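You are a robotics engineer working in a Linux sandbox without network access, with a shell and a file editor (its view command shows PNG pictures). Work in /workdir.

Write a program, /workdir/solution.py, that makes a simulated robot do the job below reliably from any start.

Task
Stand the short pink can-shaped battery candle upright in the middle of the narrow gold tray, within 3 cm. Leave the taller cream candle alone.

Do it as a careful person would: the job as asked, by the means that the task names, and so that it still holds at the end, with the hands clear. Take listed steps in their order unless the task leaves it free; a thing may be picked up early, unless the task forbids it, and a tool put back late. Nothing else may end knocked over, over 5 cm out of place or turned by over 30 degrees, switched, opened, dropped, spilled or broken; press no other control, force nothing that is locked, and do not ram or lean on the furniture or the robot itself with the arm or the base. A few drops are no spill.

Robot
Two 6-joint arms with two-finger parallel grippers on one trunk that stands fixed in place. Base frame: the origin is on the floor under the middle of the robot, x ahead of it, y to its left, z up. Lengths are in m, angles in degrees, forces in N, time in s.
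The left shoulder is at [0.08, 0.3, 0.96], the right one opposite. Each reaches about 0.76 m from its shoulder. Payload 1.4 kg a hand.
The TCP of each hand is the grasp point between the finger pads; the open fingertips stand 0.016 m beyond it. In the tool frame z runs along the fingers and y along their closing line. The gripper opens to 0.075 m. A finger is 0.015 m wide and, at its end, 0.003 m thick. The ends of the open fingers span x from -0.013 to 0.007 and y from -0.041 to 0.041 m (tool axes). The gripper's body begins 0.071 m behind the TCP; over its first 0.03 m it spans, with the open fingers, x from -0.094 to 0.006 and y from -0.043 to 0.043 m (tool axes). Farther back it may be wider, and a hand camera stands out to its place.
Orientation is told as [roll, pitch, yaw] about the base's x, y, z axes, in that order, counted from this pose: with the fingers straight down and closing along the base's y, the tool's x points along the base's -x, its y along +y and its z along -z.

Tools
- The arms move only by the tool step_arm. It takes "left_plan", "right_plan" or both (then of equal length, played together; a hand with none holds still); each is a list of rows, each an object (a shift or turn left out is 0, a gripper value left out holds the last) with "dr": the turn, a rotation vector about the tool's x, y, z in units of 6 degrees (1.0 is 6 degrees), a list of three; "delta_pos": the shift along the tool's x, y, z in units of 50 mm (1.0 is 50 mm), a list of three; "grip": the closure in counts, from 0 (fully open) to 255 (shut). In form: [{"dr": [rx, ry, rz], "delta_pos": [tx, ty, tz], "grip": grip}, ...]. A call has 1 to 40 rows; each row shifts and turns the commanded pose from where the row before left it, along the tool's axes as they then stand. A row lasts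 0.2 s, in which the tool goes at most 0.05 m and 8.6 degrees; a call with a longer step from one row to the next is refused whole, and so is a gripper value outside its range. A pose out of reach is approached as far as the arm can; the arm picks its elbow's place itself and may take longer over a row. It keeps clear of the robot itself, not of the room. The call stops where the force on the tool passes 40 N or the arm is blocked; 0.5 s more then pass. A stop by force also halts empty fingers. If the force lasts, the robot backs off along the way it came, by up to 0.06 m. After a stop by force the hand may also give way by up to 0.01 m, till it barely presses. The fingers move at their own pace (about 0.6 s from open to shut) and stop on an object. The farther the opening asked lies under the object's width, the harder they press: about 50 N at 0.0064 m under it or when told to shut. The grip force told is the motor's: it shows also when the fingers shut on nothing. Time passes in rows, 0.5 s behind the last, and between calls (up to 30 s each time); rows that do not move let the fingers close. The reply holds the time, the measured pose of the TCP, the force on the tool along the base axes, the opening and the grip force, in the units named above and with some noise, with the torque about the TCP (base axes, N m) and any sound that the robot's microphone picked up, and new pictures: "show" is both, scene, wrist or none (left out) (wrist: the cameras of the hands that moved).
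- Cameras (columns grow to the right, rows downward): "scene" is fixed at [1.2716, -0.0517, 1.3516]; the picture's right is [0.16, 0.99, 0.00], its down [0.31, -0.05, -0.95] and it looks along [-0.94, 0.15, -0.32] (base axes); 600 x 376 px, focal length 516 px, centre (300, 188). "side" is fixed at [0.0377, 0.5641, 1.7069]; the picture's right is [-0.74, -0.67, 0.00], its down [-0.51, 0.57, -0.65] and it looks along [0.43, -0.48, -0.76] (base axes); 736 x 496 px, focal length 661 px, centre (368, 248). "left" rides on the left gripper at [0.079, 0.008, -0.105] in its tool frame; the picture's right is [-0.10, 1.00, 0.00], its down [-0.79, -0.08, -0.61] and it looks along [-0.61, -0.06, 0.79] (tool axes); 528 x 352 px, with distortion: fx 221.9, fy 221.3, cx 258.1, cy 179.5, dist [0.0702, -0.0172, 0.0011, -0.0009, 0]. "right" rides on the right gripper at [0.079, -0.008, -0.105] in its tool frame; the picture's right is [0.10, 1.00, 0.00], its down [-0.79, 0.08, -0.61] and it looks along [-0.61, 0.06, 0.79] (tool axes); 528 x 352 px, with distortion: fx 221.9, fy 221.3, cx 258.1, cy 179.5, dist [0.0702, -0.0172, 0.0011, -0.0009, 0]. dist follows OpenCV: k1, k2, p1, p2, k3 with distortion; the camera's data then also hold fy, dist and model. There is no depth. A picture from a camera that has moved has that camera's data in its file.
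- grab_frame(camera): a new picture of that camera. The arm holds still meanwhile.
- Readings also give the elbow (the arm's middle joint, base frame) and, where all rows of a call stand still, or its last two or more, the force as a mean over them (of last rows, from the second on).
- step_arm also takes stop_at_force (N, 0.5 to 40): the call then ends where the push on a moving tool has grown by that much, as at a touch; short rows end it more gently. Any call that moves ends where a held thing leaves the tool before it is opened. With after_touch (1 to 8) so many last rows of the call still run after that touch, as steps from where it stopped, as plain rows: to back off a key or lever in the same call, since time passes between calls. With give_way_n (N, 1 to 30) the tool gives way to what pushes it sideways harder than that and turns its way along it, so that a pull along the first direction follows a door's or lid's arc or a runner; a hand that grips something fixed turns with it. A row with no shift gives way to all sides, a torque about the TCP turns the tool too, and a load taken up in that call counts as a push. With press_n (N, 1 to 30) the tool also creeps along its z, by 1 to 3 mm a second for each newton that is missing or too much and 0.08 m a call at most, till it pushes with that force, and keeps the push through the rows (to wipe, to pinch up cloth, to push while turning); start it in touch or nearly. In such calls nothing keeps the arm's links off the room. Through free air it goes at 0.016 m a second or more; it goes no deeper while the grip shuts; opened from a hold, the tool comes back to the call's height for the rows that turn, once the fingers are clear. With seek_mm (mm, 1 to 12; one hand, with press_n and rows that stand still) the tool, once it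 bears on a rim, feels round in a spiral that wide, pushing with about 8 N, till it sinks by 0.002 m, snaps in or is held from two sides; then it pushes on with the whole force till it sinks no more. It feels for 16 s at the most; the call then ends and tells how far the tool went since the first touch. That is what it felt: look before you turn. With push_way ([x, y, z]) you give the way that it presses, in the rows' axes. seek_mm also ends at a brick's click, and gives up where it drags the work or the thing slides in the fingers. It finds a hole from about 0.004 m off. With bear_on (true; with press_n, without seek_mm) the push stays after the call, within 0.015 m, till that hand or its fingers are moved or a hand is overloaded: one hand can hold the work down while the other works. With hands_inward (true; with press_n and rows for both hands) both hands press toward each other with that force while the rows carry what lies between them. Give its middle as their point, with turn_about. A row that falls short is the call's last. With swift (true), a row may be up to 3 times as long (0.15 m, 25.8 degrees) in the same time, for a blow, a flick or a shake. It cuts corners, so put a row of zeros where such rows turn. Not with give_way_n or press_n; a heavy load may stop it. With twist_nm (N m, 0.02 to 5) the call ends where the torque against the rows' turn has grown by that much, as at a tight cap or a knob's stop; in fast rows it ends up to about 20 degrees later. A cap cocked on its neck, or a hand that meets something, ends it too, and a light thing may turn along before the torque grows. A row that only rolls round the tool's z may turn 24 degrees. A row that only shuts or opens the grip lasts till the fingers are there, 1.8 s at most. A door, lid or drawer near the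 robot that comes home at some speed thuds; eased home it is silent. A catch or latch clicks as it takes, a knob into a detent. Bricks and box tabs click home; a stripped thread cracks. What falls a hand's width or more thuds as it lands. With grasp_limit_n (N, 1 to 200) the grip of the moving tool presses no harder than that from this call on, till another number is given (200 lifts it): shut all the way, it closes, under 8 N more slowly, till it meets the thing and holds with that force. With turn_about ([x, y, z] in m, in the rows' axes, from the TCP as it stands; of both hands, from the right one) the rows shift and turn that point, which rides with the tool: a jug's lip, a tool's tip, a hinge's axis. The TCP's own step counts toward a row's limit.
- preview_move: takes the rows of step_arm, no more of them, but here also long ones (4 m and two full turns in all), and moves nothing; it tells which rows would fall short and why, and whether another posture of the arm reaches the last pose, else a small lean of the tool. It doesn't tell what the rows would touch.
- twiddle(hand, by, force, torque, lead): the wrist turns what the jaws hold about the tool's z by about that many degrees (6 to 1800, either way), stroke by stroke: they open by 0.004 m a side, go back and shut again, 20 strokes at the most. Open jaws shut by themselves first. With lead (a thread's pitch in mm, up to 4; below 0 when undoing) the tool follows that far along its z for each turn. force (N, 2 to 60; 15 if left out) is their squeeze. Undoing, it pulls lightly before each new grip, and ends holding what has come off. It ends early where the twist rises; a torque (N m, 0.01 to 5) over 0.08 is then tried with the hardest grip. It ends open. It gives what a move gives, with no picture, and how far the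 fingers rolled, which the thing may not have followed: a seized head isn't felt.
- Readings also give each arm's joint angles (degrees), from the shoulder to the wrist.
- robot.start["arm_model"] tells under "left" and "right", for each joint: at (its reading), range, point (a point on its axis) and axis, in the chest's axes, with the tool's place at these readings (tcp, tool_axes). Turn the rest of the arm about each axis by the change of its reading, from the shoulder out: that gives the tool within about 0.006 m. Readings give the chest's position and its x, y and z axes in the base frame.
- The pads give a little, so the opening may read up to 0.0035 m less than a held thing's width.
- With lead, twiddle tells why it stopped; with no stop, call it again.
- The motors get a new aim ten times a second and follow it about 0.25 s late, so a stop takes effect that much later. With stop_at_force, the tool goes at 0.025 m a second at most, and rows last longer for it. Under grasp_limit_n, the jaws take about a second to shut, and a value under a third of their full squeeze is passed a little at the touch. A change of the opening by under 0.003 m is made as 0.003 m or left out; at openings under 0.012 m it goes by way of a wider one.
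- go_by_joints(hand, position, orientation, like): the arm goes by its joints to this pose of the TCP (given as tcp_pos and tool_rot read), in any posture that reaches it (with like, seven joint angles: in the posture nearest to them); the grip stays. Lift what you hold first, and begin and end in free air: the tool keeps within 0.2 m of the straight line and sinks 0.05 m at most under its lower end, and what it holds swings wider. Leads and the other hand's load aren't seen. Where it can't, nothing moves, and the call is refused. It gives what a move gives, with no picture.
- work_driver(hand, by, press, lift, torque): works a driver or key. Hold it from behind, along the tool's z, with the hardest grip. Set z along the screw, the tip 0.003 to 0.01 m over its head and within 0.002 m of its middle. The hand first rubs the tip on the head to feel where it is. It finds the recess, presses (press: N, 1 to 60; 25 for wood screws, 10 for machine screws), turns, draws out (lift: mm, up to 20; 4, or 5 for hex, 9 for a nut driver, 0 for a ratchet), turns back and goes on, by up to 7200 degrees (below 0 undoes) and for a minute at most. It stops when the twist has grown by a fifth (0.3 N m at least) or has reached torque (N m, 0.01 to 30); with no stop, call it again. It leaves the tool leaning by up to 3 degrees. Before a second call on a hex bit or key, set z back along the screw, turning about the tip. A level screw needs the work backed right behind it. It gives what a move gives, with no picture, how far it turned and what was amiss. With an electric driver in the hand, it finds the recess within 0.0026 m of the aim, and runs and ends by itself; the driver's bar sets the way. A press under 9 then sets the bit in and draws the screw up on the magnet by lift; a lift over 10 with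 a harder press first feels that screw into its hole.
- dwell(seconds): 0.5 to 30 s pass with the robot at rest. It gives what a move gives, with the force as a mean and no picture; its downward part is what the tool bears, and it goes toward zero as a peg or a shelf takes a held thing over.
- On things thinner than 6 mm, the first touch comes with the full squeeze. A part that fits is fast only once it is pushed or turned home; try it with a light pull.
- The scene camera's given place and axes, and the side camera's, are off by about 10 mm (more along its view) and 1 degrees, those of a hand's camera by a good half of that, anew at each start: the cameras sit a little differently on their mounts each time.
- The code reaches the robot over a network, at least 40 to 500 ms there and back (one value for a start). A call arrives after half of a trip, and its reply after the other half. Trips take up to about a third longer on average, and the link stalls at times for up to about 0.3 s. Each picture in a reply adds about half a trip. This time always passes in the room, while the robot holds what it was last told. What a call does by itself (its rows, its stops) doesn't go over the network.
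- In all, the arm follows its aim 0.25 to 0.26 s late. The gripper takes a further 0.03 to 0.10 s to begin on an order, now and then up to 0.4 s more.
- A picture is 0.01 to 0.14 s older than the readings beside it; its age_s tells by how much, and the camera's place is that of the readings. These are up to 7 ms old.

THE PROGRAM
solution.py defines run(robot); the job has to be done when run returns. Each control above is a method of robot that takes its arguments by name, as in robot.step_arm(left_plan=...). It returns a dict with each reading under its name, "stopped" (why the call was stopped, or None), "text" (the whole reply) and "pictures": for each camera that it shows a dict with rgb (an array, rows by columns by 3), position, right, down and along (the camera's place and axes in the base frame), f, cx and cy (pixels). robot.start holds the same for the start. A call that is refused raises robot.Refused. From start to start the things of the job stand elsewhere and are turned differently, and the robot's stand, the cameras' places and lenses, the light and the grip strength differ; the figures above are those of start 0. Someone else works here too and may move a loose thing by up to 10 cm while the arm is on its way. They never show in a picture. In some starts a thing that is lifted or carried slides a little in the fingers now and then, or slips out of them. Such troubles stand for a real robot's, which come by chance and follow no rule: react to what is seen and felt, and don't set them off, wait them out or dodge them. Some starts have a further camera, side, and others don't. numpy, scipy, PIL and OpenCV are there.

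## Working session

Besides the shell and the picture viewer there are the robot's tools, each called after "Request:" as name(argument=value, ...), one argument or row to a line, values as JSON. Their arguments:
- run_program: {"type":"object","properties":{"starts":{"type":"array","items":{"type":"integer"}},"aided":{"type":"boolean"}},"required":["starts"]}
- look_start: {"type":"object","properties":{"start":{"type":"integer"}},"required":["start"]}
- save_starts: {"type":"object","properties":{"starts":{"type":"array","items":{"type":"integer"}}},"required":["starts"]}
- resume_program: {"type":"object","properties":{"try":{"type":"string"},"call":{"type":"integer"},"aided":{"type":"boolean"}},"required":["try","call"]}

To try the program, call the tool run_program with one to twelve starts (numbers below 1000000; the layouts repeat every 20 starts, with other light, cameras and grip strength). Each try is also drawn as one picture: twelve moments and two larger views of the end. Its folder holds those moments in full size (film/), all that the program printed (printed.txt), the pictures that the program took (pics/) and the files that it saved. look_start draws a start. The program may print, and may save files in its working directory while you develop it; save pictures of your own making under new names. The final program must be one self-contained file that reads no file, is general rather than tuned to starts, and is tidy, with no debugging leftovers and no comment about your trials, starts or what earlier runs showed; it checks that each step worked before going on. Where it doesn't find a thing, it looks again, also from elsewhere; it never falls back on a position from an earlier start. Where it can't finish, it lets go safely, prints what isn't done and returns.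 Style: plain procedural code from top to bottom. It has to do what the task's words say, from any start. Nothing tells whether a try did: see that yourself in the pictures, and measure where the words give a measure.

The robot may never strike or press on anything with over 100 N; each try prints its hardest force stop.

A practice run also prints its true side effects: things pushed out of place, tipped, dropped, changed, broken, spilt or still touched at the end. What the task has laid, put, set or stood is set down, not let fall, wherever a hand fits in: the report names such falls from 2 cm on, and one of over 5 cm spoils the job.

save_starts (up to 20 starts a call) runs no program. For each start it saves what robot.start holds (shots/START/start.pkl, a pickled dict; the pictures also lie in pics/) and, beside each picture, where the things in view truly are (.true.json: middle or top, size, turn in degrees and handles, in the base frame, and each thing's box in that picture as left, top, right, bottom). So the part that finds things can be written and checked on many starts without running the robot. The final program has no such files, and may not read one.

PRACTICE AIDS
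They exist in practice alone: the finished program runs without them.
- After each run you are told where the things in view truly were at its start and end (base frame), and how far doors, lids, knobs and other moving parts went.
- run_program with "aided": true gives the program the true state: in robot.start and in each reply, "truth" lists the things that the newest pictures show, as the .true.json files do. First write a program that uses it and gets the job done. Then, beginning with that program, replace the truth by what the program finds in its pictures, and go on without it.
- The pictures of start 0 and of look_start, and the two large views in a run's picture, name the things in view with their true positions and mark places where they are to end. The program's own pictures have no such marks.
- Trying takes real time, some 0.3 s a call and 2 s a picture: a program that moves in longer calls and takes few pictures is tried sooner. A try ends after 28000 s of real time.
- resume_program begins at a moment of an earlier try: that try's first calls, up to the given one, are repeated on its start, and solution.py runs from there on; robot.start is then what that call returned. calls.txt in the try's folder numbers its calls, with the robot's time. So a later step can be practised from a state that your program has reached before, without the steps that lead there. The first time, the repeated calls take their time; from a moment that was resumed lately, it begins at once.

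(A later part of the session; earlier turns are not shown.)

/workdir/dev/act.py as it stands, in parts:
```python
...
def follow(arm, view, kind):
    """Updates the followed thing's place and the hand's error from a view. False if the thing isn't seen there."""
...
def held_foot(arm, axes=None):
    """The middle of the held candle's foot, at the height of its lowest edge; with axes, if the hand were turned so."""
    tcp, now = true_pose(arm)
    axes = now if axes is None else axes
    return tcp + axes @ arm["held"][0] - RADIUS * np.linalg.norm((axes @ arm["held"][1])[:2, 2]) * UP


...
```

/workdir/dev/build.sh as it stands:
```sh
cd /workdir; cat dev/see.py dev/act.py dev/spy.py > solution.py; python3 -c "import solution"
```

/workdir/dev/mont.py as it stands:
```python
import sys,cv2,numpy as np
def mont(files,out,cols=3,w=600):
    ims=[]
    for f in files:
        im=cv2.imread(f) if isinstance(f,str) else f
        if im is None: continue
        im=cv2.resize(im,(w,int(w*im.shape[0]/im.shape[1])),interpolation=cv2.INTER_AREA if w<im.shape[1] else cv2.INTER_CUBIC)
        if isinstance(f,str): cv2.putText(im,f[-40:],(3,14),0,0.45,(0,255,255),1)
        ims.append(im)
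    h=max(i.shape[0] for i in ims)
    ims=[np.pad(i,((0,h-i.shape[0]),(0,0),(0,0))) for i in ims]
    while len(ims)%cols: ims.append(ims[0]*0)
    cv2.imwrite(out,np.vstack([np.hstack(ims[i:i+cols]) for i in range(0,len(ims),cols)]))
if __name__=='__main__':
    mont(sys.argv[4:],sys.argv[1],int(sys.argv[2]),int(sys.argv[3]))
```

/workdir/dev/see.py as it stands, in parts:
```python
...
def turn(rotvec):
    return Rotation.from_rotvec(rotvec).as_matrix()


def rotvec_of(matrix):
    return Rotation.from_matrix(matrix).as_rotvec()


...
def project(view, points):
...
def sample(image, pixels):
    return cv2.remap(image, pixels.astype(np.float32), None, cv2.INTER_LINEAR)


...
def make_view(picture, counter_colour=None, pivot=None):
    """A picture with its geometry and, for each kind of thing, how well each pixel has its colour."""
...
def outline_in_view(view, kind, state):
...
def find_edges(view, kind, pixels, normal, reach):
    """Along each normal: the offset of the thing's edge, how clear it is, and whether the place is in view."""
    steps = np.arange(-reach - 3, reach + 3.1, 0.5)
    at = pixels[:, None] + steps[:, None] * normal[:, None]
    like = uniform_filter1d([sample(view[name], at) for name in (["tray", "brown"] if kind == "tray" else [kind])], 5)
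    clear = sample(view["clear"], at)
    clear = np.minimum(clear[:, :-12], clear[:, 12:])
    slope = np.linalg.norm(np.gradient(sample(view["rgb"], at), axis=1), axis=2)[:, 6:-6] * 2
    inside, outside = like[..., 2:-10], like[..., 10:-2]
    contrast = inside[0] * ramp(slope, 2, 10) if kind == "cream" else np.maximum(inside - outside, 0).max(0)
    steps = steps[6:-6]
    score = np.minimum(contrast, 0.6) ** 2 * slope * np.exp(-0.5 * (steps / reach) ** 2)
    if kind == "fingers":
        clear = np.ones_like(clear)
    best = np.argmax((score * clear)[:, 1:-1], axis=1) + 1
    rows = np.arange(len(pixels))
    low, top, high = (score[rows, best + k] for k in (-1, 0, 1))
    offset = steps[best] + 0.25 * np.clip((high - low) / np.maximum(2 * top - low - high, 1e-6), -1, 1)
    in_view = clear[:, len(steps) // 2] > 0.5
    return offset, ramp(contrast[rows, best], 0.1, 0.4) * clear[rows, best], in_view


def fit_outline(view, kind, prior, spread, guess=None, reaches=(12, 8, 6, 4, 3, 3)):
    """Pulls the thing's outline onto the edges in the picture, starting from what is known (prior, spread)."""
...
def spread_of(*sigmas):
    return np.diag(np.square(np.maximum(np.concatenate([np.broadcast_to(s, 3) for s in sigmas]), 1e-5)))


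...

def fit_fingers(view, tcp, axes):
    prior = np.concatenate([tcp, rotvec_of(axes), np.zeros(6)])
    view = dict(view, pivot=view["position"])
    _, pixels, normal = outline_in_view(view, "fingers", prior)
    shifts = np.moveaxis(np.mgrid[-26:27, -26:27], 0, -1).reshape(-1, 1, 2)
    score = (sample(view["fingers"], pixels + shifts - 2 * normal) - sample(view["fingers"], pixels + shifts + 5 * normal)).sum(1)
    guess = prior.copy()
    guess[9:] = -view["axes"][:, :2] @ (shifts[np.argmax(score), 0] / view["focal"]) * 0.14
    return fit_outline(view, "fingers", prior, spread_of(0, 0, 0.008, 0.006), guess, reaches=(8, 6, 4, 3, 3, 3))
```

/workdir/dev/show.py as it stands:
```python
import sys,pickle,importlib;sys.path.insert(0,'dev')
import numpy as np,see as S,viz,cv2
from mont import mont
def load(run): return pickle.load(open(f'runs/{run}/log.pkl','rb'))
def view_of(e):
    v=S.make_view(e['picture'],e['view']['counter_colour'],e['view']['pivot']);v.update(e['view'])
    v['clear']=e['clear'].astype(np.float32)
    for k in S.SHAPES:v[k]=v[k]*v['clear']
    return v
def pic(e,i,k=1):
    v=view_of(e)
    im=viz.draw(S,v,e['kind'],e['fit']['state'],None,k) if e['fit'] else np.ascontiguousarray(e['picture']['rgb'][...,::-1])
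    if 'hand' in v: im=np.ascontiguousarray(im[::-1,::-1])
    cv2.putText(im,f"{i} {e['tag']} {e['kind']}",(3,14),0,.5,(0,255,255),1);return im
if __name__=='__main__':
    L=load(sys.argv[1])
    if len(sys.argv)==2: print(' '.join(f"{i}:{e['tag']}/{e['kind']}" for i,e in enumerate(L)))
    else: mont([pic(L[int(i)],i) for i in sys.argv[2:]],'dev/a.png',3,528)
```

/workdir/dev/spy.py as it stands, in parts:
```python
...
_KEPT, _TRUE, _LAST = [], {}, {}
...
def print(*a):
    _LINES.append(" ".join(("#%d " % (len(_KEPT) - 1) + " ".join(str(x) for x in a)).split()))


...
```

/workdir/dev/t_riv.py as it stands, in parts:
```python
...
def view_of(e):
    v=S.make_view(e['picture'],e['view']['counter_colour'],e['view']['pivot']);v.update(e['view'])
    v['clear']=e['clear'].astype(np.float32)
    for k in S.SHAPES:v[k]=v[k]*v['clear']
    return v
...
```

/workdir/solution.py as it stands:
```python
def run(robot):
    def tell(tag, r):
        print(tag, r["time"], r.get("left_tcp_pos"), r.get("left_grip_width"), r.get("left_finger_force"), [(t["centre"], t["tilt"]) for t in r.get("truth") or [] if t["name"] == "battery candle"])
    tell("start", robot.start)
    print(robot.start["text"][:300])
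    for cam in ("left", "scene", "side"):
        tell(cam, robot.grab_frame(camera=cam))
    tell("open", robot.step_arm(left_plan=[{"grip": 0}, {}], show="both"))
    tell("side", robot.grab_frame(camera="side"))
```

View /workdir/dev/a.png

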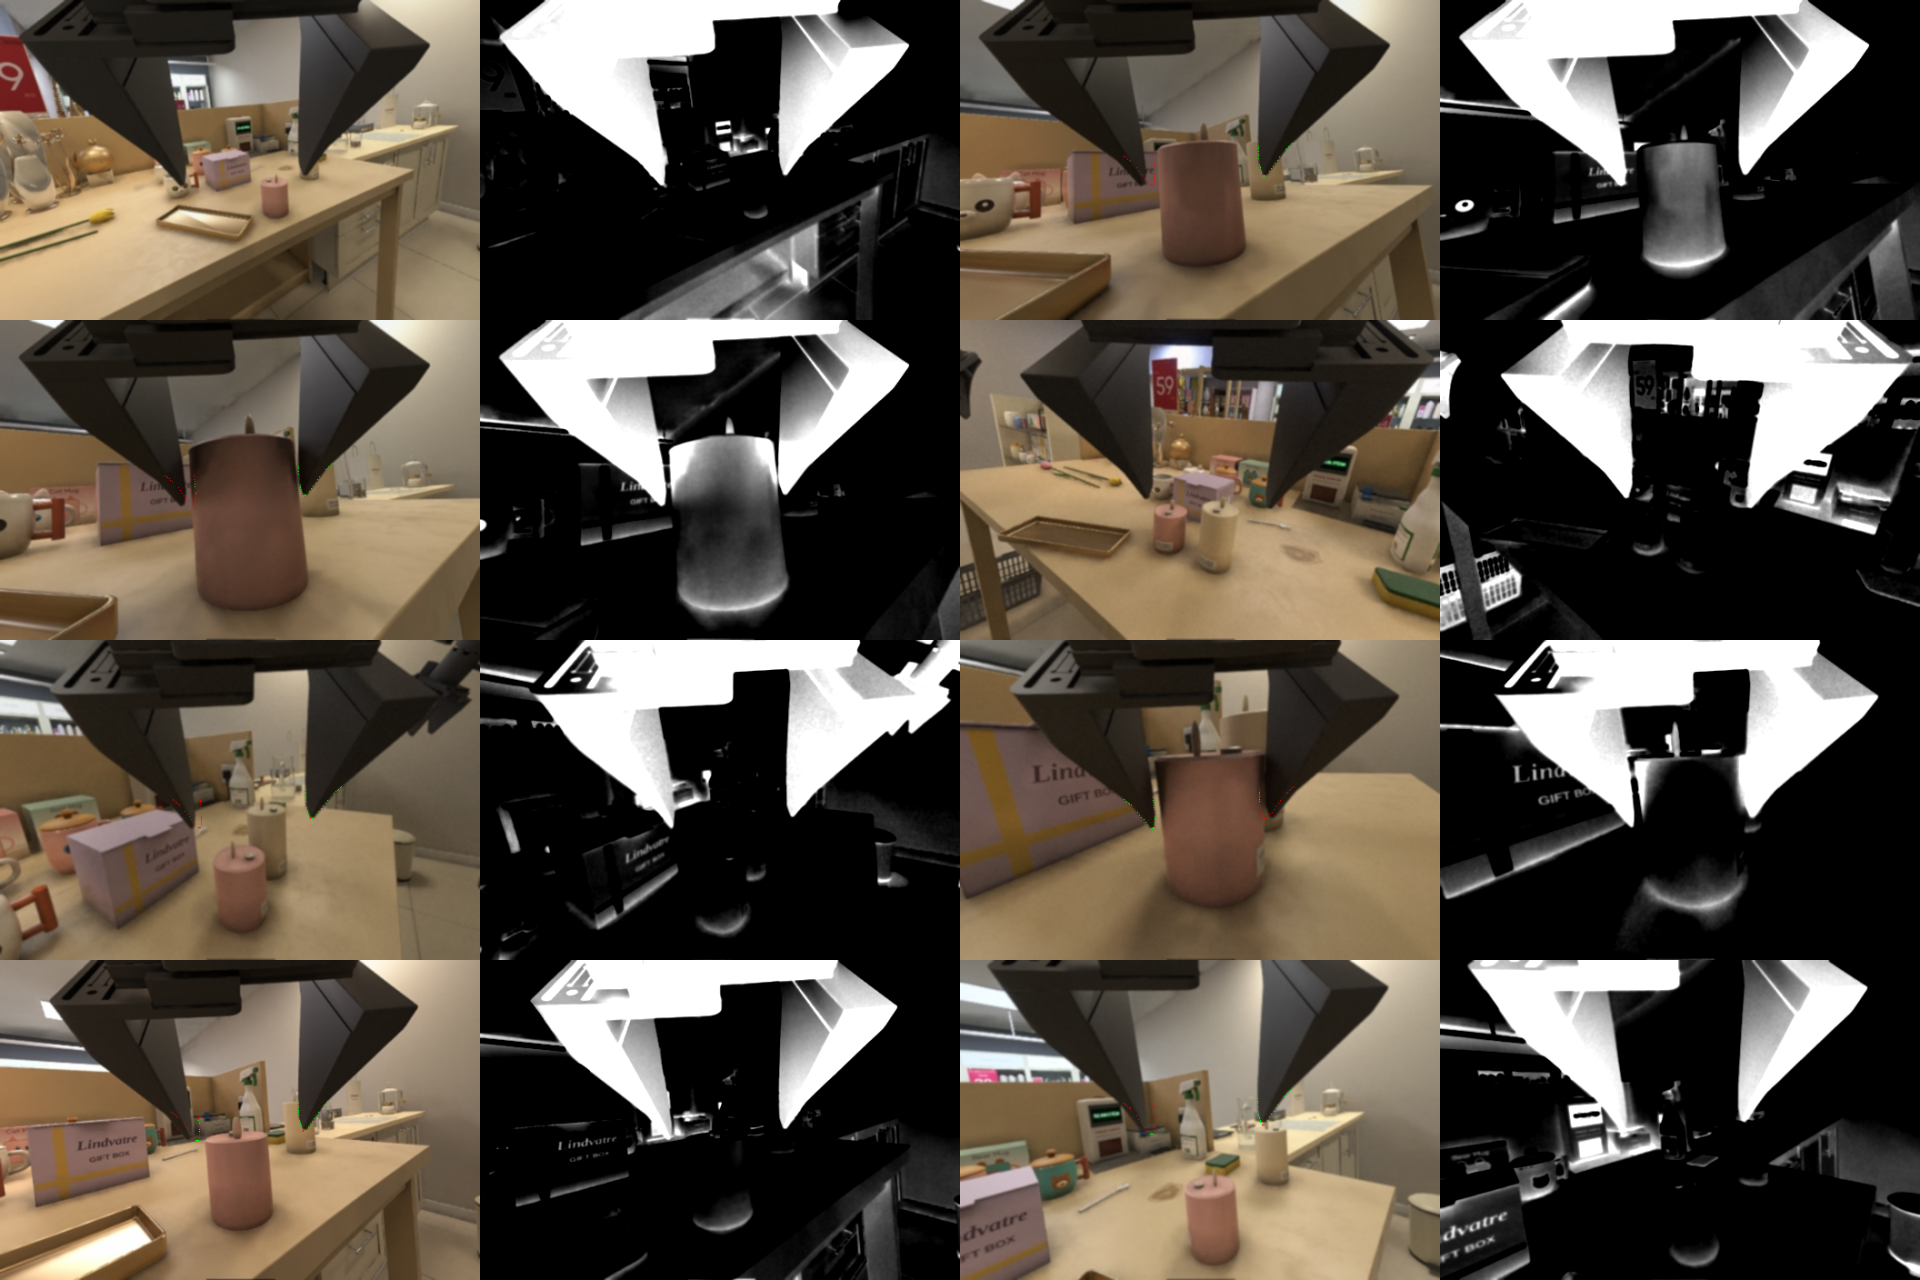

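```bash
cd /workdir && python3 - <<'E'
p='dev/see.py'; s=open(p).read()
a=s.index('def fit_fingers')
s=s[:a]+'''def fit_fingers(view, tcp, axes):
    """Finds how a hand's camera sits on its mount from where the open fingers show."""
    prior = np.concatenate([tcp, rotvec_of(axes), np.zeros(6)])
    view = dict(view, pivot=view["position"])
    points, _, normal = outline_in_view(view, "fingers", prior)
    shifts = np.mgrid[-18:19, -18:19, -24:25:3].reshape(3, -1).T / 1000 @ view["axes"].T
    pixels = project(view, tcp + points @ axes.T - shifts[:, None])
    score = (sample(view["fingers"], pixels - 2 * normal) - sample(view["fingers"], pixels + 4 * normal)).sum(1)
    guess = np.append(prior[:9], shifts[np.argmax(score)])
    return fit_outline(view, "fingers", prior, spread_of(0, 0, 0.008, 0.007), guess, reaches=(6, 4, 3, 3, 3))
'''
open(p,'w').write(s)
E
cat > dev/t_fing2.py <<'E'
import sys,pickle,glob,time;sys.path.insert(0,'dev')
import numpy as np,see as S,see_v2 as O
for d in [d for a in sys.argv[1:] for d in sorted(glob.glob(f'runs/{a}*'))]:
    L=pickle.load(open(d+'/log.pkl','rb'))
    es=[e for e in L if e['tag']=='follow' and e['kind']=='pink'][:4]
    print(d)
    for e in es:
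        v=S.make_view(e['picture'],e['view']['counter_colour'],e['view']['pivot'])
        out=''
        for M in (O,S):
            t=time.time();f=M.fit_fingers(v,e['cam']['tcp'],e['cam']['axes']);t=time.time()-t
            out+='  %.2f %-45s'%(f['share'],np.round(f['state'][6:].reshape(2,3)@v['axes']*[[57.3],[1000]],1).tolist())
        print(out,'%.2f'%t)
E
python3 dev/t_fing2.py 014
```

```text
runs/014_start100
  0.97 [[0.2, 0.2, 0.2], [5.5, -5.0, 5.5]]            0.97 [[0.2, 0.1, 0.2], [5.6, -5.0, 5.5]]           0.28
  1.00 [[0.2, 0.2, 0.3], [5.5, -5.1, 6.0]]            1.00 [[0.2, 0.2, 0.2], [5.5, -5.2, 6.1]]           0.16
  0.98 [[0.2, 0.2, 0.2], [5.5, -5.6, 6.0]]            0.98 [[0.2, 0.2, 0.2], [5.6, -5.6, 6.1]]           0.16
  0.98 [[0.2, 0.2, 0.2], [5.5, -5.4, 5.9]]            0.98 [[0.2, 0.2, 0.2], [5.6, -5.4, 5.9]]           0.16
runs/014_start110
  0.88 [[0.2, -0.0, 0.1], [-2.2, -4.1, -4.0]]         0.88 [[0.2, -0.0, 0.1], [-2.2, -4.2, -4.1]]        0.15
  0.93 [[0.2, -0.0, 0.1], [-2.4, -3.6, -4.4]]         0.93 [[0.2, 0.0, 0.1], [-2.4, -3.6, -4.5]]         0.15
  0.85 [[0.1, -0.0, 0.2], [-2.3, -3.4, -5.1]]         0.85 [[0.1, 0.0, 0.2], [-2.3, -3.4, -5.1]]         0.15
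  0.83 [[0.1, -0.0, 0.2], [-2.1, -3.3, -5.2]]         0.83 [[0.1, -0.0, 0.2], [-2.1, -3.4, -5.1]]        0.17
runs/014_start115
  1.00 [[0.1, 0.0, -0.1], [2.0, 1.7, 9.4]]            1.00 [[0.1, 0.0, -0.1], [2.0, 1.7, 9.4]]           0.16
  1.00 [[0.1, 0.0, -0.1], [1.5, 1.7, 8.7]]            1.00 [[0.1, 0.0, -0.1], [1.5, 1.7, 8.8]]           0.16
  0.98 [[0.1, 0.0, -0.1], [1.7, 1.9, 9.2]]            0.98 [[0.1, 0.0, -0.1], [1.7, 1.9, 9.3]]           0.15
  1.00 [[0.1, 0.0, -0.1], [1.4, 1.8, 9.1]]            1.00 [[0.1, -0.0, -0.1], [1.4, 1.8, 9.2]]          0.19
runs/014_start116
  0.89 [[0.0, 0.0, 0.0], [-0.7, 3.1, 7.7]]            0.87 [[0.0, 0.0, 0.0], [-0.7, 3.1, 7.7]]           0.16
  0.97 [[0.1, -0.0, -0.0], [-0.4, 3.1, 7.8]]          0.97 [[0.1, -0.0, -0.0], [-0.4, 3.1, 7.9]]         0.16
  0.97 [[0.1, -0.0, -0.0], [-0.4, 3.5, 7.9]]          0.97 [[0.1, -0.0, -0.0], [-0.4, 3.6, 7.9]]         0.15
  0.97 [[0.1, -0.0, 0.0], [-0.8, 3.2, 8.2]]           0.97 [[0.1, -0.0, 0.0], [-0.8, 3.2, 8.3]]          0.15
runs/014_start124
  0.90 [[0.1, 0.0, 0.1], [-0.7, 1.5, 13.5]]           0.90 [[0.1, 0.0, 0.1], [-0.7, 1.5, 13.6]]          0.15
  0.54 [[-0.0, 0.0, 0.0], [3.9, 2.7, -3.1]]           0.98 [[0.1, 0.0, 0.1], [-0.7, 1.7, 13.3]]          0.16
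  0.50 [[-0.0, -0.0, 0.0], [2.4, 2.1, 2.5]]           1.00 [[0.1, 0.0, 0.2], [-0.7, 1.6, 13.2]]          0.15
  0.50 [[-0.0, 0.0, 0.0], [2.4, 2.4, 1.7]]            1.00 [[0.1, 0.0, 0.1], [-0.8, 1.8, 13.1]]          0.15
runs/014_start127
  0.47 [[-0.0, 0.1, -0.0], [7.4, 4.3, 3.2]]           0.84 [[0.1, 0.0, -0.1], [4.9, 3.4, 11.5]]          0.15
  0.98 [[0.1, 0.1, -0.0], [4.8, 3.5, 11.0]]           0.98 [[0.1, 0.1, -0.0], [4.9, 3.5, 11.1]]          0.16
  0.99 [[0.1, 0.1, -0.0], [5.0, 3.6, 11.1]]           0.99 [[0.1, 0.1, -0.0], [5.0, 3.6, 11.2]]          0.17
  1.00 [[0.1, 0.1, -0.1], [5.0, 3.5, 11.4]]           1.00 [[0.1, 0.1, -0.1], [5.1, 3.5, 11.4]]          0.16
```

```bash
cd /workdir && python3 - <<'E'
import sys;sys.path.insert(0,'dev')
from show import *
L=load('014_start127')
mont([pic(L[i],i,2) for i in (40,43,44,60)],'dev/a.png',2,900)
for i in (15,38,40,42,44,46,60): print(i,np.round(L[i]['fit']['state']*([1000]*3+[57.3]*6+[1000]*3),1), np.round(L[i]['true']['tray']*([1000]*3+[57.3]*3)))
E
```

```text
15 [ 5.138e+02  3.310e+01  9.204e+02 -0.000e+00 -0.000e+00  0.000e+00
  9.000e-01  4.000e-01 -1.200e+00 -1.100e+00  3.000e+00 -5.500e+00] [396. 228. 920.   0.   0. 114.]
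38 [ 4.022e+02  2.265e+02  9.200e+02  0.000e+00  0.000e+00  1.132e+02
  1.000e+00  6.000e-01 -1.700e+00 -4.600e+00  1.400e+00 -2.100e+00] [396. 228. 920.   0.   0. 114.]
40 [ 4.032e+02  2.272e+02  9.200e+02 -0.000e+00  0.000e+00  1.125e+02
  1.700e+00  4.000e-01 -2.300e+00 -7.000e+00  8.000e-01 -6.000e-01] [396. 228. 920.   0.   0. 114.]
42 [ 4.035e+02  2.269e+02  9.200e+02 -0.000e+00  0.000e+00  1.122e+02
  1.800e+00  6.000e-01 -2.500e+00 -8.300e+00  1.400e+00  1.000e-01] [396. 228. 920.   0.   0. 114.]
44 [ 4.035e+02  2.268e+02  9.200e+02 -0.000e+00  0.000e+00  1.123e+02
  1.600e+00  3.000e-01 -2.500e+00 -8.200e+00  1.700e+00  6.000e-01] [396. 228. 920.   0.   0. 114.]
46 [ 4.038e+02  2.266e+02  9.200e+02  0.000e+00  0.000e+00  1.123e+02
  1.500e+00  2.000e-01 -2.500e+00 -8.700e+00  2.000e+00  3.000e-01] [396. 228. 920.   0.   0. 114.]
60 [ 4.050e+02  2.251e+02  9.200e+02  0.000e+00  0.000e+00  1.120e+02
  1.900e+00 -6.000e-01 -1.800e+00 -1.070e+01  5.100e+00  1.200e+00] [394. 227. 920.   0.   0. 113.]
```

View /workdir/dev/a.png

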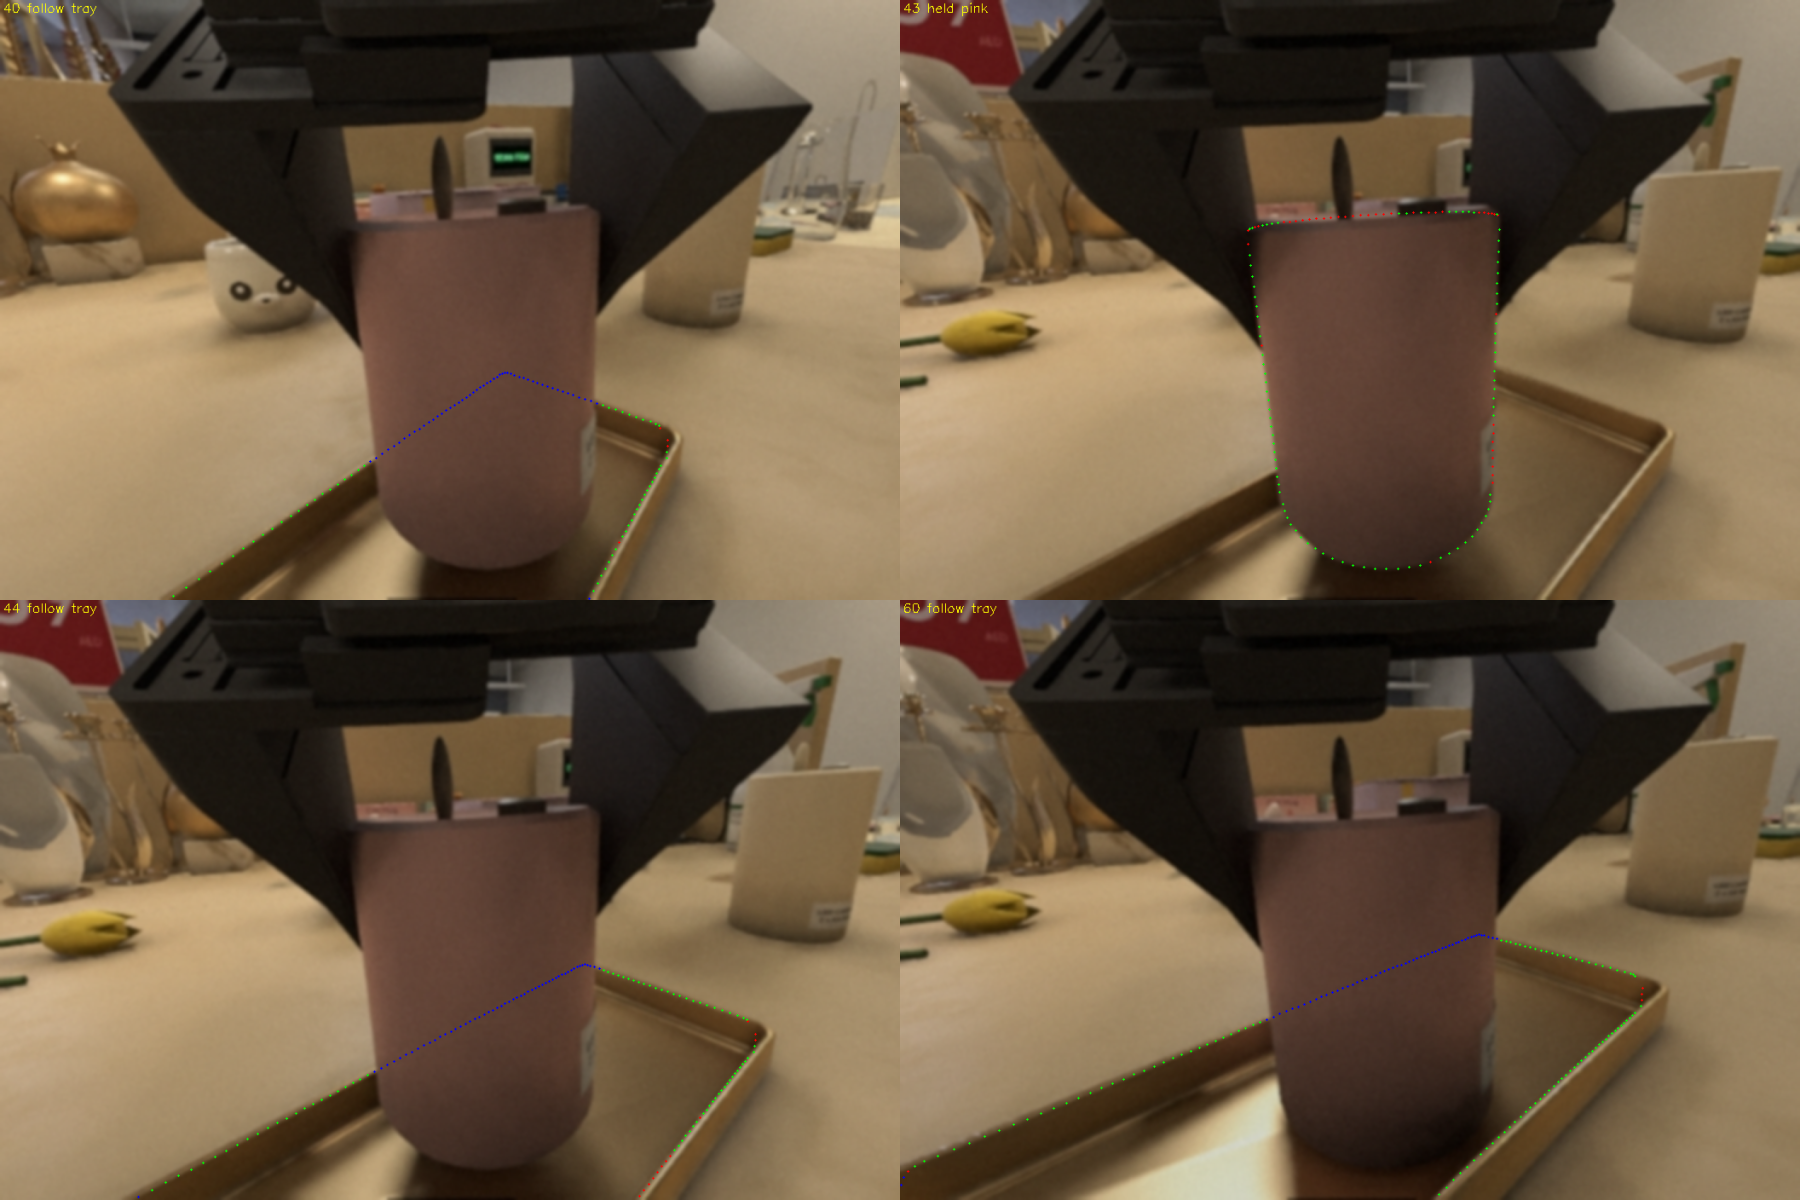

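```bash
cd /workdir && cat dev/maps.py; cat > dev/t_track.py <<'E'
import sys,glob,pickle,importlib;sys.path.insert(0,'dev');sys.path.insert(0,'.')
import numpy as np,solution as S,builtins
from multiprocessing import Pool
from t_riv import view_of
P=builtins.print
def one(d):
    L=pickle.load(open(d+'/log.pkl','rb')); arm=None; errs=[]; old=[]; ms=[]
    for i,e in enumerate(L):
        if e['tag']=='follow' and e['kind']=='pink': arm=None
        if e['tag']!='follow' or e['kind']!='tray' or 'held' not in e['cam']: continue
        c=e['cam']
        if arm is None: arm=dict(c)
        else: arm=dict(c,state=arm['state'],spread=arm['spread']+np.diag(np.maximum(np.diag(c['spread']-post),0)))
        post=e['fit']['spread'] if e['fit']['match']>=.45 and e['fit']['surprise']<=5 else c['spread']
        S._KEPT.clear(); S.follow(arm,view_of(e),'tray')
        T=e['true']; fr=S.turn(T['tray'][3:6]); true=(T['pink'][:3]-T['tray'][:3])@fr
        if np.linalg.norm(true[:2])<0.06 and true[2]>0.018 and T['tilt']<4:
            errs.append(((S.held_foot(arm)-arm['state'][:3])@fr-true)*1000); ms.append(S._KEPT[-1]['fit']['match'] if S._KEPT else 0)
    if not errs: return d,np.zeros(3),np.zeros(3),0
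    errs=np.array(errs)
    return d,errs.mean(0),abs(errs).max(0),np.mean(ms)
if __name__=='__main__':
    with Pool(2) as p: R=p.map(one,[d for a in sys.argv[1:] for d in sorted(glob.glob(f'runs/{a}*'))],1)
    for d,m,x,k in R: P('%-20s'%d,m,x,'%.2f'%k)
    M=np.array([r[1] for r in R]); P('mean',M.mean(0),'rms',np.round(np.sqrt((M**2).mean(0)),2).tolist())
E
sh dev/build.sh; time OMP_NUM_THREADS=1 python3 dev/t_track.py 011 012 013 014; python3 - <<'E'
import sys;sys.path.insert(0,'dev')
from show import *
ims=[]
for run,i in (('014_start127',44),('012_start107',44),('013_start119',46)):
    L=load(run); 
    while L[i]['kind']!='tray' or L[i]['tag']!='follow': i+=1
    v=view_of(L[i]); ims+=[pic(L[i],i)]+[np.ascontiguousarray(np.dstack([v[k]*255]*3).astype(np.uint8)[::-1,::-1]) for k in('tray','brown')]
mont(ims,'dev/a.png',3,528)
E
```

```text
import sys,pickle;sys.path.insert(0,'dev')
import numpy as np,see as S,cv2
from show import load,view_of,pic
from mont import mont
ims=[]
for a in sys.argv[1:]:
    r,i=a.split(':');e=load(r)[int(i)];v=S.make_view(e['picture'],e['view']['counter_colour'])
    m=(np.dstack([0*v['pink'],v['tray'],v['pink']])*255).astype(np.uint8)
    ims+=[pic(e,i),np.ascontiguousarray(m[::-1,::-1]) if 'hand' in e['view'] else m]
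mont(ims,'dev/a.png',4,480)
runs/011_start10     [-2.4  0.6 -1.6] [4.2 1.6 2.7] 0.98
runs/011_start15     [-4.4 -0.  -2.3] [6.8 1.  3.7] 0.98
runs/011_start18     [-0.1 -0.   0.8] [0.5 1.9 2.9] 0.96
runs/011_start6      [-0.8  0.3  0.6] [1.9 0.8 1.6] 1.00
runs/012_start100    [ 0.4 -3.8  1.2] [ 6.2 13.2  5.6] 0.96
runs/012_start101    [3.6 0.2 0.7] [4.5 1.4 1.1] 0.93
runs/012_start102    [-0.7 -2.2  0.3] [0.7 2.2 0.3] 0.87
runs/012_start103    [-0.2  0.5  1.6] [1.5 1.1 3.5] 1.00
runs/012_start104    [0.3 0.2 0.2] [1.1 0.8 0.8] 0.98
runs/012_start105    [ 0.9 -0.5  0.2] [1.5 1.  0.7] 0.99
runs/012_start106    [-0.5  0.7  0.7] [0.7 1.3 1.4] 0.99
runs/012_start107    [-3.3  0.  -2.7] [3.8 1.3 4.4] 1.00
runs/012_start108    [-1.3  0.5 -1.1] [2.5 0.8 2. ] 0.99
runs/012_start109    [-0.2 -0.6 -2.1] [2.4 3.  3.4] 0.95
runs/013_start110    [ 0.3  0.3 -1.5] [3.3 2.8 2.7] 1.00
runs/013_start111    [ 0.4  0.5 -1.5] [0.7 1.7 2. ] 0.95
runs/013_start112    [-1.4 -0.4  0.3] [1.8 0.8 1.3] 0.71
runs/013_start113    [-0.5  1.5  0.4] [0.8 2.6 1. ] 1.00
runs/013_start114    [-0.3 -0.6 -0.2] [0.6 1.2 1.3] 0.85
runs/013_start115    [-3.3  0.2 -2.2] [6.6 2.  2.9] 0.94
runs/013_start116    [ 2.6 -0.2 -0.4] [2.9 1.3 0.7] 0.96
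runs/013_start117    [-0.3 -1.2 -0.6] [0.6 1.5 1. ] 0.96
runs/013_start118    [2.2 0.4 1.1] [2.6 1.3 2.3] 0.93
runs/013_start119    [ 0.9  0.2 -1.3] [2.3 0.8 2.1] 0.97
runs/014_start100    [ 0.9 -0.7  1.4] [1.4 1.5 1.8] 0.99
runs/014_start110    [0. 0. 0.] [0. 0. 0.] 0.00
runs/014_start115    [-2.9  0.6 -1.6] [4.8 1.2 1.8] 0.96
runs/014_start116    [ 2.4 -0.5 -0.4] [3.4 0.7 0.6] 0.95
runs/014_start124    [1.8 0.1 0.6] [1.9 0.5 0.7] 1.00
runs/014_start127    [6.  8.8 4.2] [6.3 9.2 5. ] 0.87
mean [ 0.   0.2 -0.2] rms [2.11, 1.86, 1.45]
real	0m12.941s
user	0m21.530s
sys	0m3.032s
```

View /workdir/dev/a.png

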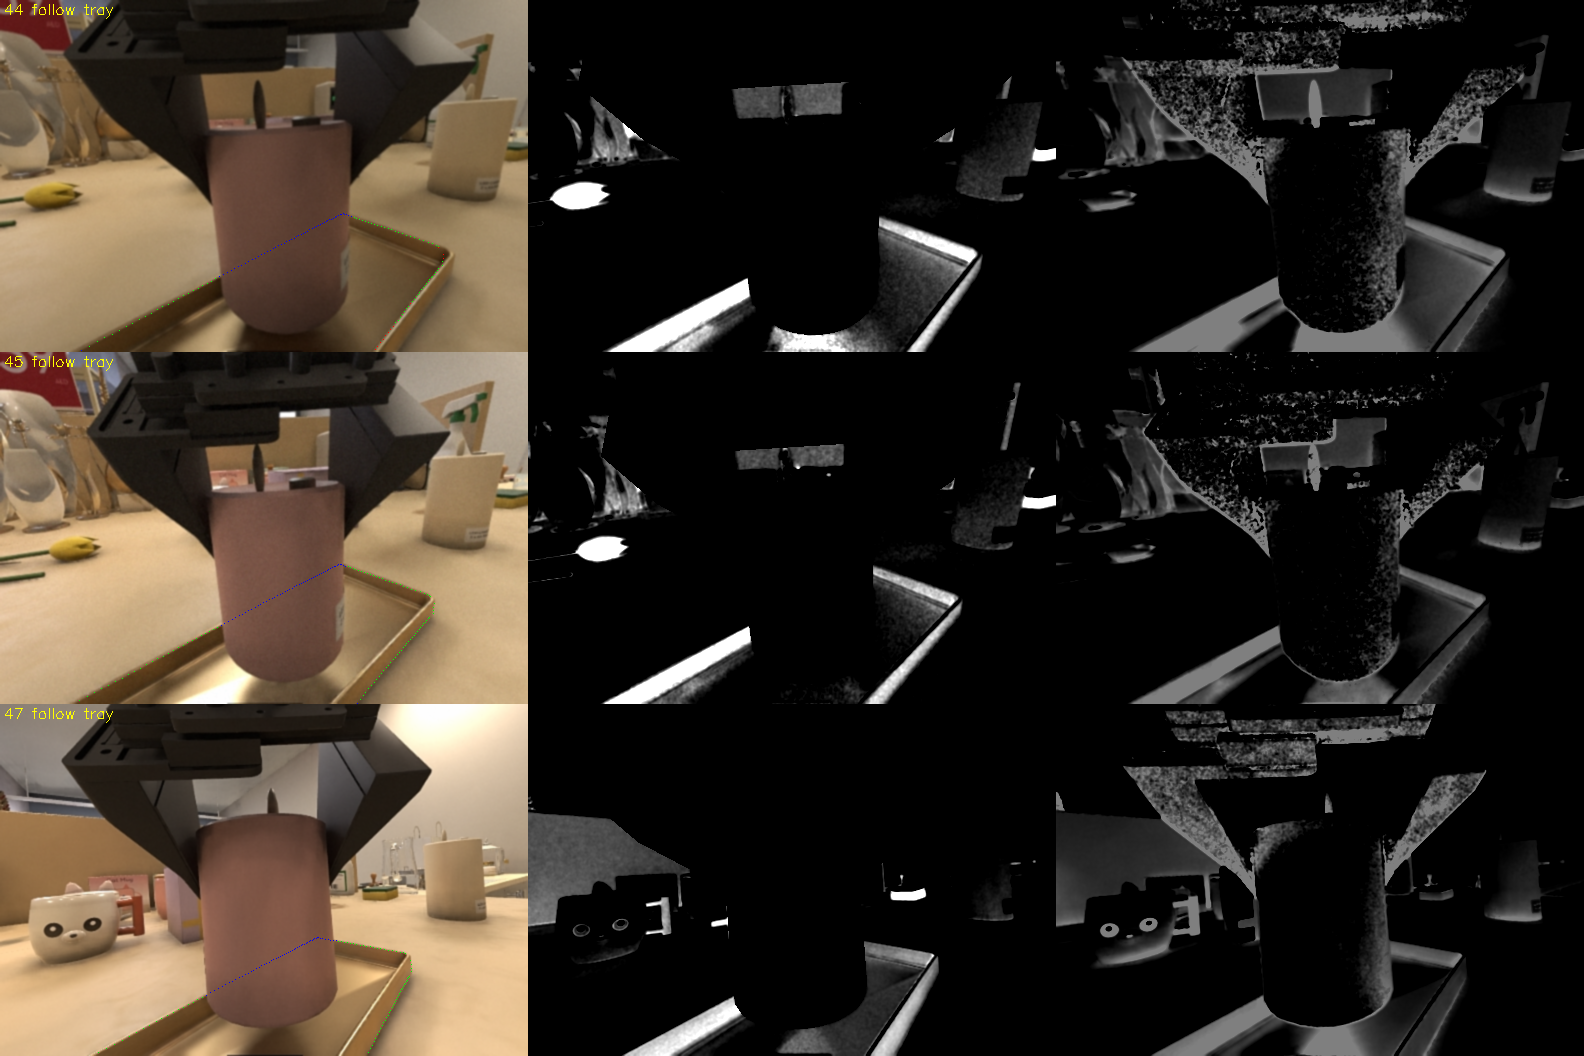

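```bash
cd /workdir && python3 - <<'E'
p='dev/see.py'; s=open(p).read()
a='''    steps = steps[6:-6]
'''
b='''    if kind == "tray":  # an edge with more gold beyond it is a glint on the rim
        contrast = np.maximum(contrast - np.mean([sample(view[kind], at[:, 6:-6] + k * normal[:, None]) for k in (4, 6, 8)], 0), 0)
    steps = steps[6:-6]
'''
assert s.count(a)==1
open(p,'w').write(s.replace(a,b))
E
sh dev/build.sh; time OMP_NUM_THREADS=1 python3 dev/t_track.py 011 012 013 014; grep -v "no tray" runs/012_start100/debug.txt | grep " go \| dn \|PLAN" | cut -c1-150 | tail -32
```

```text
runs/011_start10     [-2.   0.8 -1.5] [3.6 1.6 2.3] 0.98
runs/011_start15     [-4.4 -0.4 -2.5] [6.6 2.4 3.6] 0.99
runs/011_start18     [ 0.9 -1.1  0.2] [1.5 1.5 0.9] 0.93
runs/011_start6      [0.1 0.1 0.6] [1.4 0.7 1.6] 1.00
runs/012_start100    [ 0.5 -3.8  1.2] [ 7.  12.9  5.7] 0.95
runs/012_start101    [4.1 1.1 1. ] [5.5 4.1 1.7] 0.93
runs/012_start102    [-0.6 -2.2  0.3] [0.6 2.2 0.3] 0.87
runs/012_start103    [ 0.4 -0.1  1.1] [1.1 1.3 2.6] 0.98
runs/012_start104    [0.1 0.4 0.3] [0.8 1.  0.7] 0.98
runs/012_start105    [ 0.9 -0.5  0.2] [1.5 1.  0.7] 0.98
runs/012_start106    [-0.4  0.7  0.8] [0.7 1.3 1.4] 0.97
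runs/012_start107    [-3.5  0.  -2.7] [4.1 1.3 4.4] 0.99
runs/012_start108    [-1.   0.5 -1.1] [2.3 0.8 2. ] 0.99
runs/012_start109    [ 0.  -0.6 -2.1] [2.7 3.3 3.4] 0.95
runs/013_start110    [ 0.4  0.4 -1.5] [1.8 2.8 2.7] 1.00
runs/013_start111    [ 0.3  0.5 -1.5] [0.6 1.8 2. ] 0.95
runs/013_start112    [-1.4 -0.2  0.4] [1.8 0.6 1.4] 0.60
runs/013_start113    [-0.5  1.5  0.4] [0.8 2.6 1. ] 1.00
runs/013_start114    [ 1.   2.  -2.9] [1.7 2.4 3.6] 0.73
runs/013_start115    [-3.5  0.4 -2. ] [6.3 2.1 2.9] 0.96
runs/013_start116    [ 2.3 -0.1 -0.5] [2.6 1.  0.8] 0.88
runs/013_start117    [-0.2 -1.3 -0.6] [0.4 1.5 0.9] 0.90
runs/013_start118    [ 2.4 -1.2 -0.3] [3.2 1.6 0.6] 0.89
runs/013_start119    [ 0.9  0.2 -1.3] [2.2 0.8 2.1] 0.96
runs/014_start100    [ 0.9 -0.9  1.4] [1.4 1.5 1.8] 0.97
runs/014_start110    [0. 0. 0.] [0. 0. 0.] 0.00
runs/014_start115    [-3.   0.7 -1.6] [4.9 1.3 1.8] 0.96
runs/014_start116    [ 2.3 -0.5 -0.4] [3.4 0.7 0.6] 0.89
runs/014_start124    [1.6 0.1 0.6] [1.8 0.5 0.7] 1.00
runs/014_start127    [-3.6 -0.4 -2.8] [4.6 1.5 3.4] 0.99
mean [-0.2 -0.1 -0.6] rms [1.94, 1.08, 1.4]
#51 dn grip 58.6 h0.78 foot [ 1.4 -1.5 6. ] true [ 2.4 -1.5 5. ] 2 m0.98 v0.59 u0.4 w 70.8/44 q3 94 F [0 0 1]
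#53 dn grip 57.9 h0.82 foot [ 1.7 -2.9 6. ] true [ 2.6 -2.5 5. ] 2 m0.98 v0.58 u0.5 w 70.8/43 q3 95 F [2 0 2]
#62 PLAN left tray lean 40 cost 0.0 pull 0.00 cream 0.343 [0. 0.]
#72 go grip 63.1 h0.76 foot [ 6.6 6.1 25.4] true [ 3. 0.5 26. ] 2 m0.99 v0.42 u2.5 w 71.0/44 q3 88 F [-5 0 -5]
#74 dn grip 63.2 h0.76 foot [-0.4 -0. 26.6] true [-3.1 -5.6 26. ] 2 m0.99 v0.40 u0.7 w 71.0/44 q3 86 F [-5 1 -4]
#76 dn grip 62.9 h0.85 foot [-1.2 -1.1 24.3] true [-2.9 -6.6 24. ] 2 m0.99 v0.40 u0.4 w 71.0/44 q3 87 F [0 0 0]
#78 dn grip 63.0 h0.81 foot [-3. -0.1 12.7] true [-3.2 -4.7 13. ] 3 m0.98 v0.49 u1.1 w 71.0/45 q3 89 F [-1 1 -2]
#80 dn grip 63.3 h0.84 foot [-2.8 -1.4 9.8] true [-3. -5.7 10. ] 2 m0.98 v0.50 u1.1 w 71.0/45 q3 90 F [ 1 -1 0]
#82 dn grip 63.3 h0.78 foot [-1. -0.8 5.4] true [-0. -5.1 6. ] 2 m0.98 v0.53 u0.4 w 71.0/45 q3 91 F [ 0 -1 0]
#84 dn grip 63.0 h0.77 foot [ 0.8 -3.7 5.4] true [ 1.3 -6.9 5. ] 1 m0.98 v0.51 u0.5 w 71.0/45 q3 92 F [2 0 2]
#93 PLAN left tray lean 40 cost 0.0 pull 0.00 cream 0.343 [0. 0.]
#103 go grip 62.7 h0.79 foot [-5.8 13.6 32.6] true [-1. -0.1 27. ] 2 m0.69 v0.48 u3.8 w 71.2/45 q3 87 F [-5 0 -4]
#105 go grip 62.5 h0.85 foot [ 2.6 1.9 24.9] true [ 4.3 -9.5 18. ] 2 m0.71 v0.40 u1.2 w 71.2/45 q3 90 F [ 1 1 -1]
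#107 dn grip 62.6 h0.83 foot [ 2.5 -5.3 24.5] true [ 4. -14.6 18. ] 3 m0.73 v0.38 u0.7 w 71.2/45 q3 91 F [1 2 1]
#109 dn grip 62.9 h0.84 foot [ 2.7 -6.3 23.6] true [ 3. -14.7 18. ] 3 m0.73 v0.38 u0.6 w 71.2/46 q3 92 F [8 1 2]
#111 dn grip 62.3 h0.82 foot [ 1.8 -2.8 22.2] true [ 0.5 -11. 18. ] 4 m0.78 v0.39 u0.7 w 71.2/46 q3 94 F [5 1 2]
#113 dn grip 62.4 h0.84 foot [ 3. -3.4 20.1] true [ 0.2 -9.1 17. ] 5 m0.85 v0.39 u1.0 w 71.2/45 q3 96 F [4 2 3]
#115 dn grip 62.6 h0.83 foot [ 2.8 -2.8 18.8] true [-0.9 -8.2 17. ] 5 m0.85 v0.39 u0.7 w 71.2/45 q3 98 F [4 2 3]
#117 dn grip 62.9 h0.78 foot [ 3.9 -2.8 17. ] true [-2.2 -6.3 16. ] 6 m0.90 v0.39 u1.2 w 71.2/45 q3 100 F [1 1 3]
#119 dn grip 62.9 h0.82 foot [ 4.2 -3.3 15.2] true [-3.3 -5.5 16. ] 8 m0.90 v0.39 u0.9 w 71.2/45 q3 102 F [2 3 3]
#121 dn grip 62.6 h0.80 foot [ 4.9 -3.6 13.4] true [-4.4 -4.6 15. ] 9 m0.88 v0.39 u0.9 w 71.2/45 q3 104 F [3 2 4]
#123 dn grip 62.0 h0.72 foot [ 5.2 -4. 10.6] true [-5.8 -1.8 14. ] 11 m0.89 v0.43 u0.8 w 71.2/45 q3 105 F [2 2 6]
#125 dn grip 61.8 h0.65 foot [ 0.9 -7.3 5.5] true [-11.3 1.4 11. ] 15 m0.82 v0.55 u1.9 w 71.2/46 q3 107 F [3 2 5]
#127 dn grip 63.6 h0.57 foot [-0.1 -8.1 3.7] true [-11.6 3.3 12. ] 17 m0.88 v0.55 u1.0 w 71.2/45 q3 110 F [4 0 4]
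#136 PLAN left tray lean 40 cost 0.0 pull 0.00 cream 0.327 [0. 0.]
#145 go grip 63.3 h0.83 foot [-16.8 4.4 25.8] true [-15.5 1. 26. ] 2 m1.00 v0.43 u2.5 w 71.2/45 q3 90 F [-4 0 -4]
#147 go grip 63.2 h0.85 foot [-4.8 0.4 29.5] true [-3.7 -1.8 28. ] 1 m1.00 v0.40 u0.9 w 71.2/45 q3 90 F [2 0 0]
#149 dn grip 63.3 h0.92 foot [ 0.9 0.3 24.3] true [ 1.4 -1.8 23. ] 1 m0.99 v0.41 u0.2 w 71.2/46 q3 91 F [-1 0 0]
#151 dn grip 63.1 h0.90 foot [ 0.8 -0.2 17. ] true [ 2.3 -1.6 16. ] 1 m0.98 v0.47 u0.4 w 71.2/46 q3 93 F [1 0 0]
#153 dn grip 63.2 h0.92 foot [ 0.7 0.3 10.6] true [ 2.3 -1.6 9. ] 1 m0.98 v0.52 u0.4 w 71.2/46 q3 94 F [0 0 1]
#155 dn grip 62.9 h0.78 foot [ 0.5 -0.1 7. ] true [ 2.3 -1.6 5. ] 0 m0.97 v0.56 u0.2 w 71.2/45 q3 96 F [-1 0 0]
#157 dn grip 63.2 h0.84 foot [ 1.4 -2.6 5.6] true [ 2.7 -3.5 4. ] 0 m0.96 v0.55 u0.4 w 71.2/46 q3 96 F [0 1 2]
real	0m14.461s
user	0m25.425s
sys	0m2.865s
```

```bash
cd /workdir && python3 - <<'E'
import sys;sys.path.insert(0,'dev')
from show import *
ims=[]
for run,i in (('013_start112',30),('013_start114',40),('013_start118',44)):
    L=load(run); 
    while L[i]['kind']!='tray' or L[i]['tag']!='follow': i+=1
    v=view_of(L[i]); ims+=[pic(L[i],i)]+[np.ascontiguousarray(np.dstack([v[k]*255]*3).astype(np.uint8)[::-1,::-1]) for k in('tray','brown')]
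mont(ims,'dev/a.png',3,528)
E
```

```text
(no output)
```

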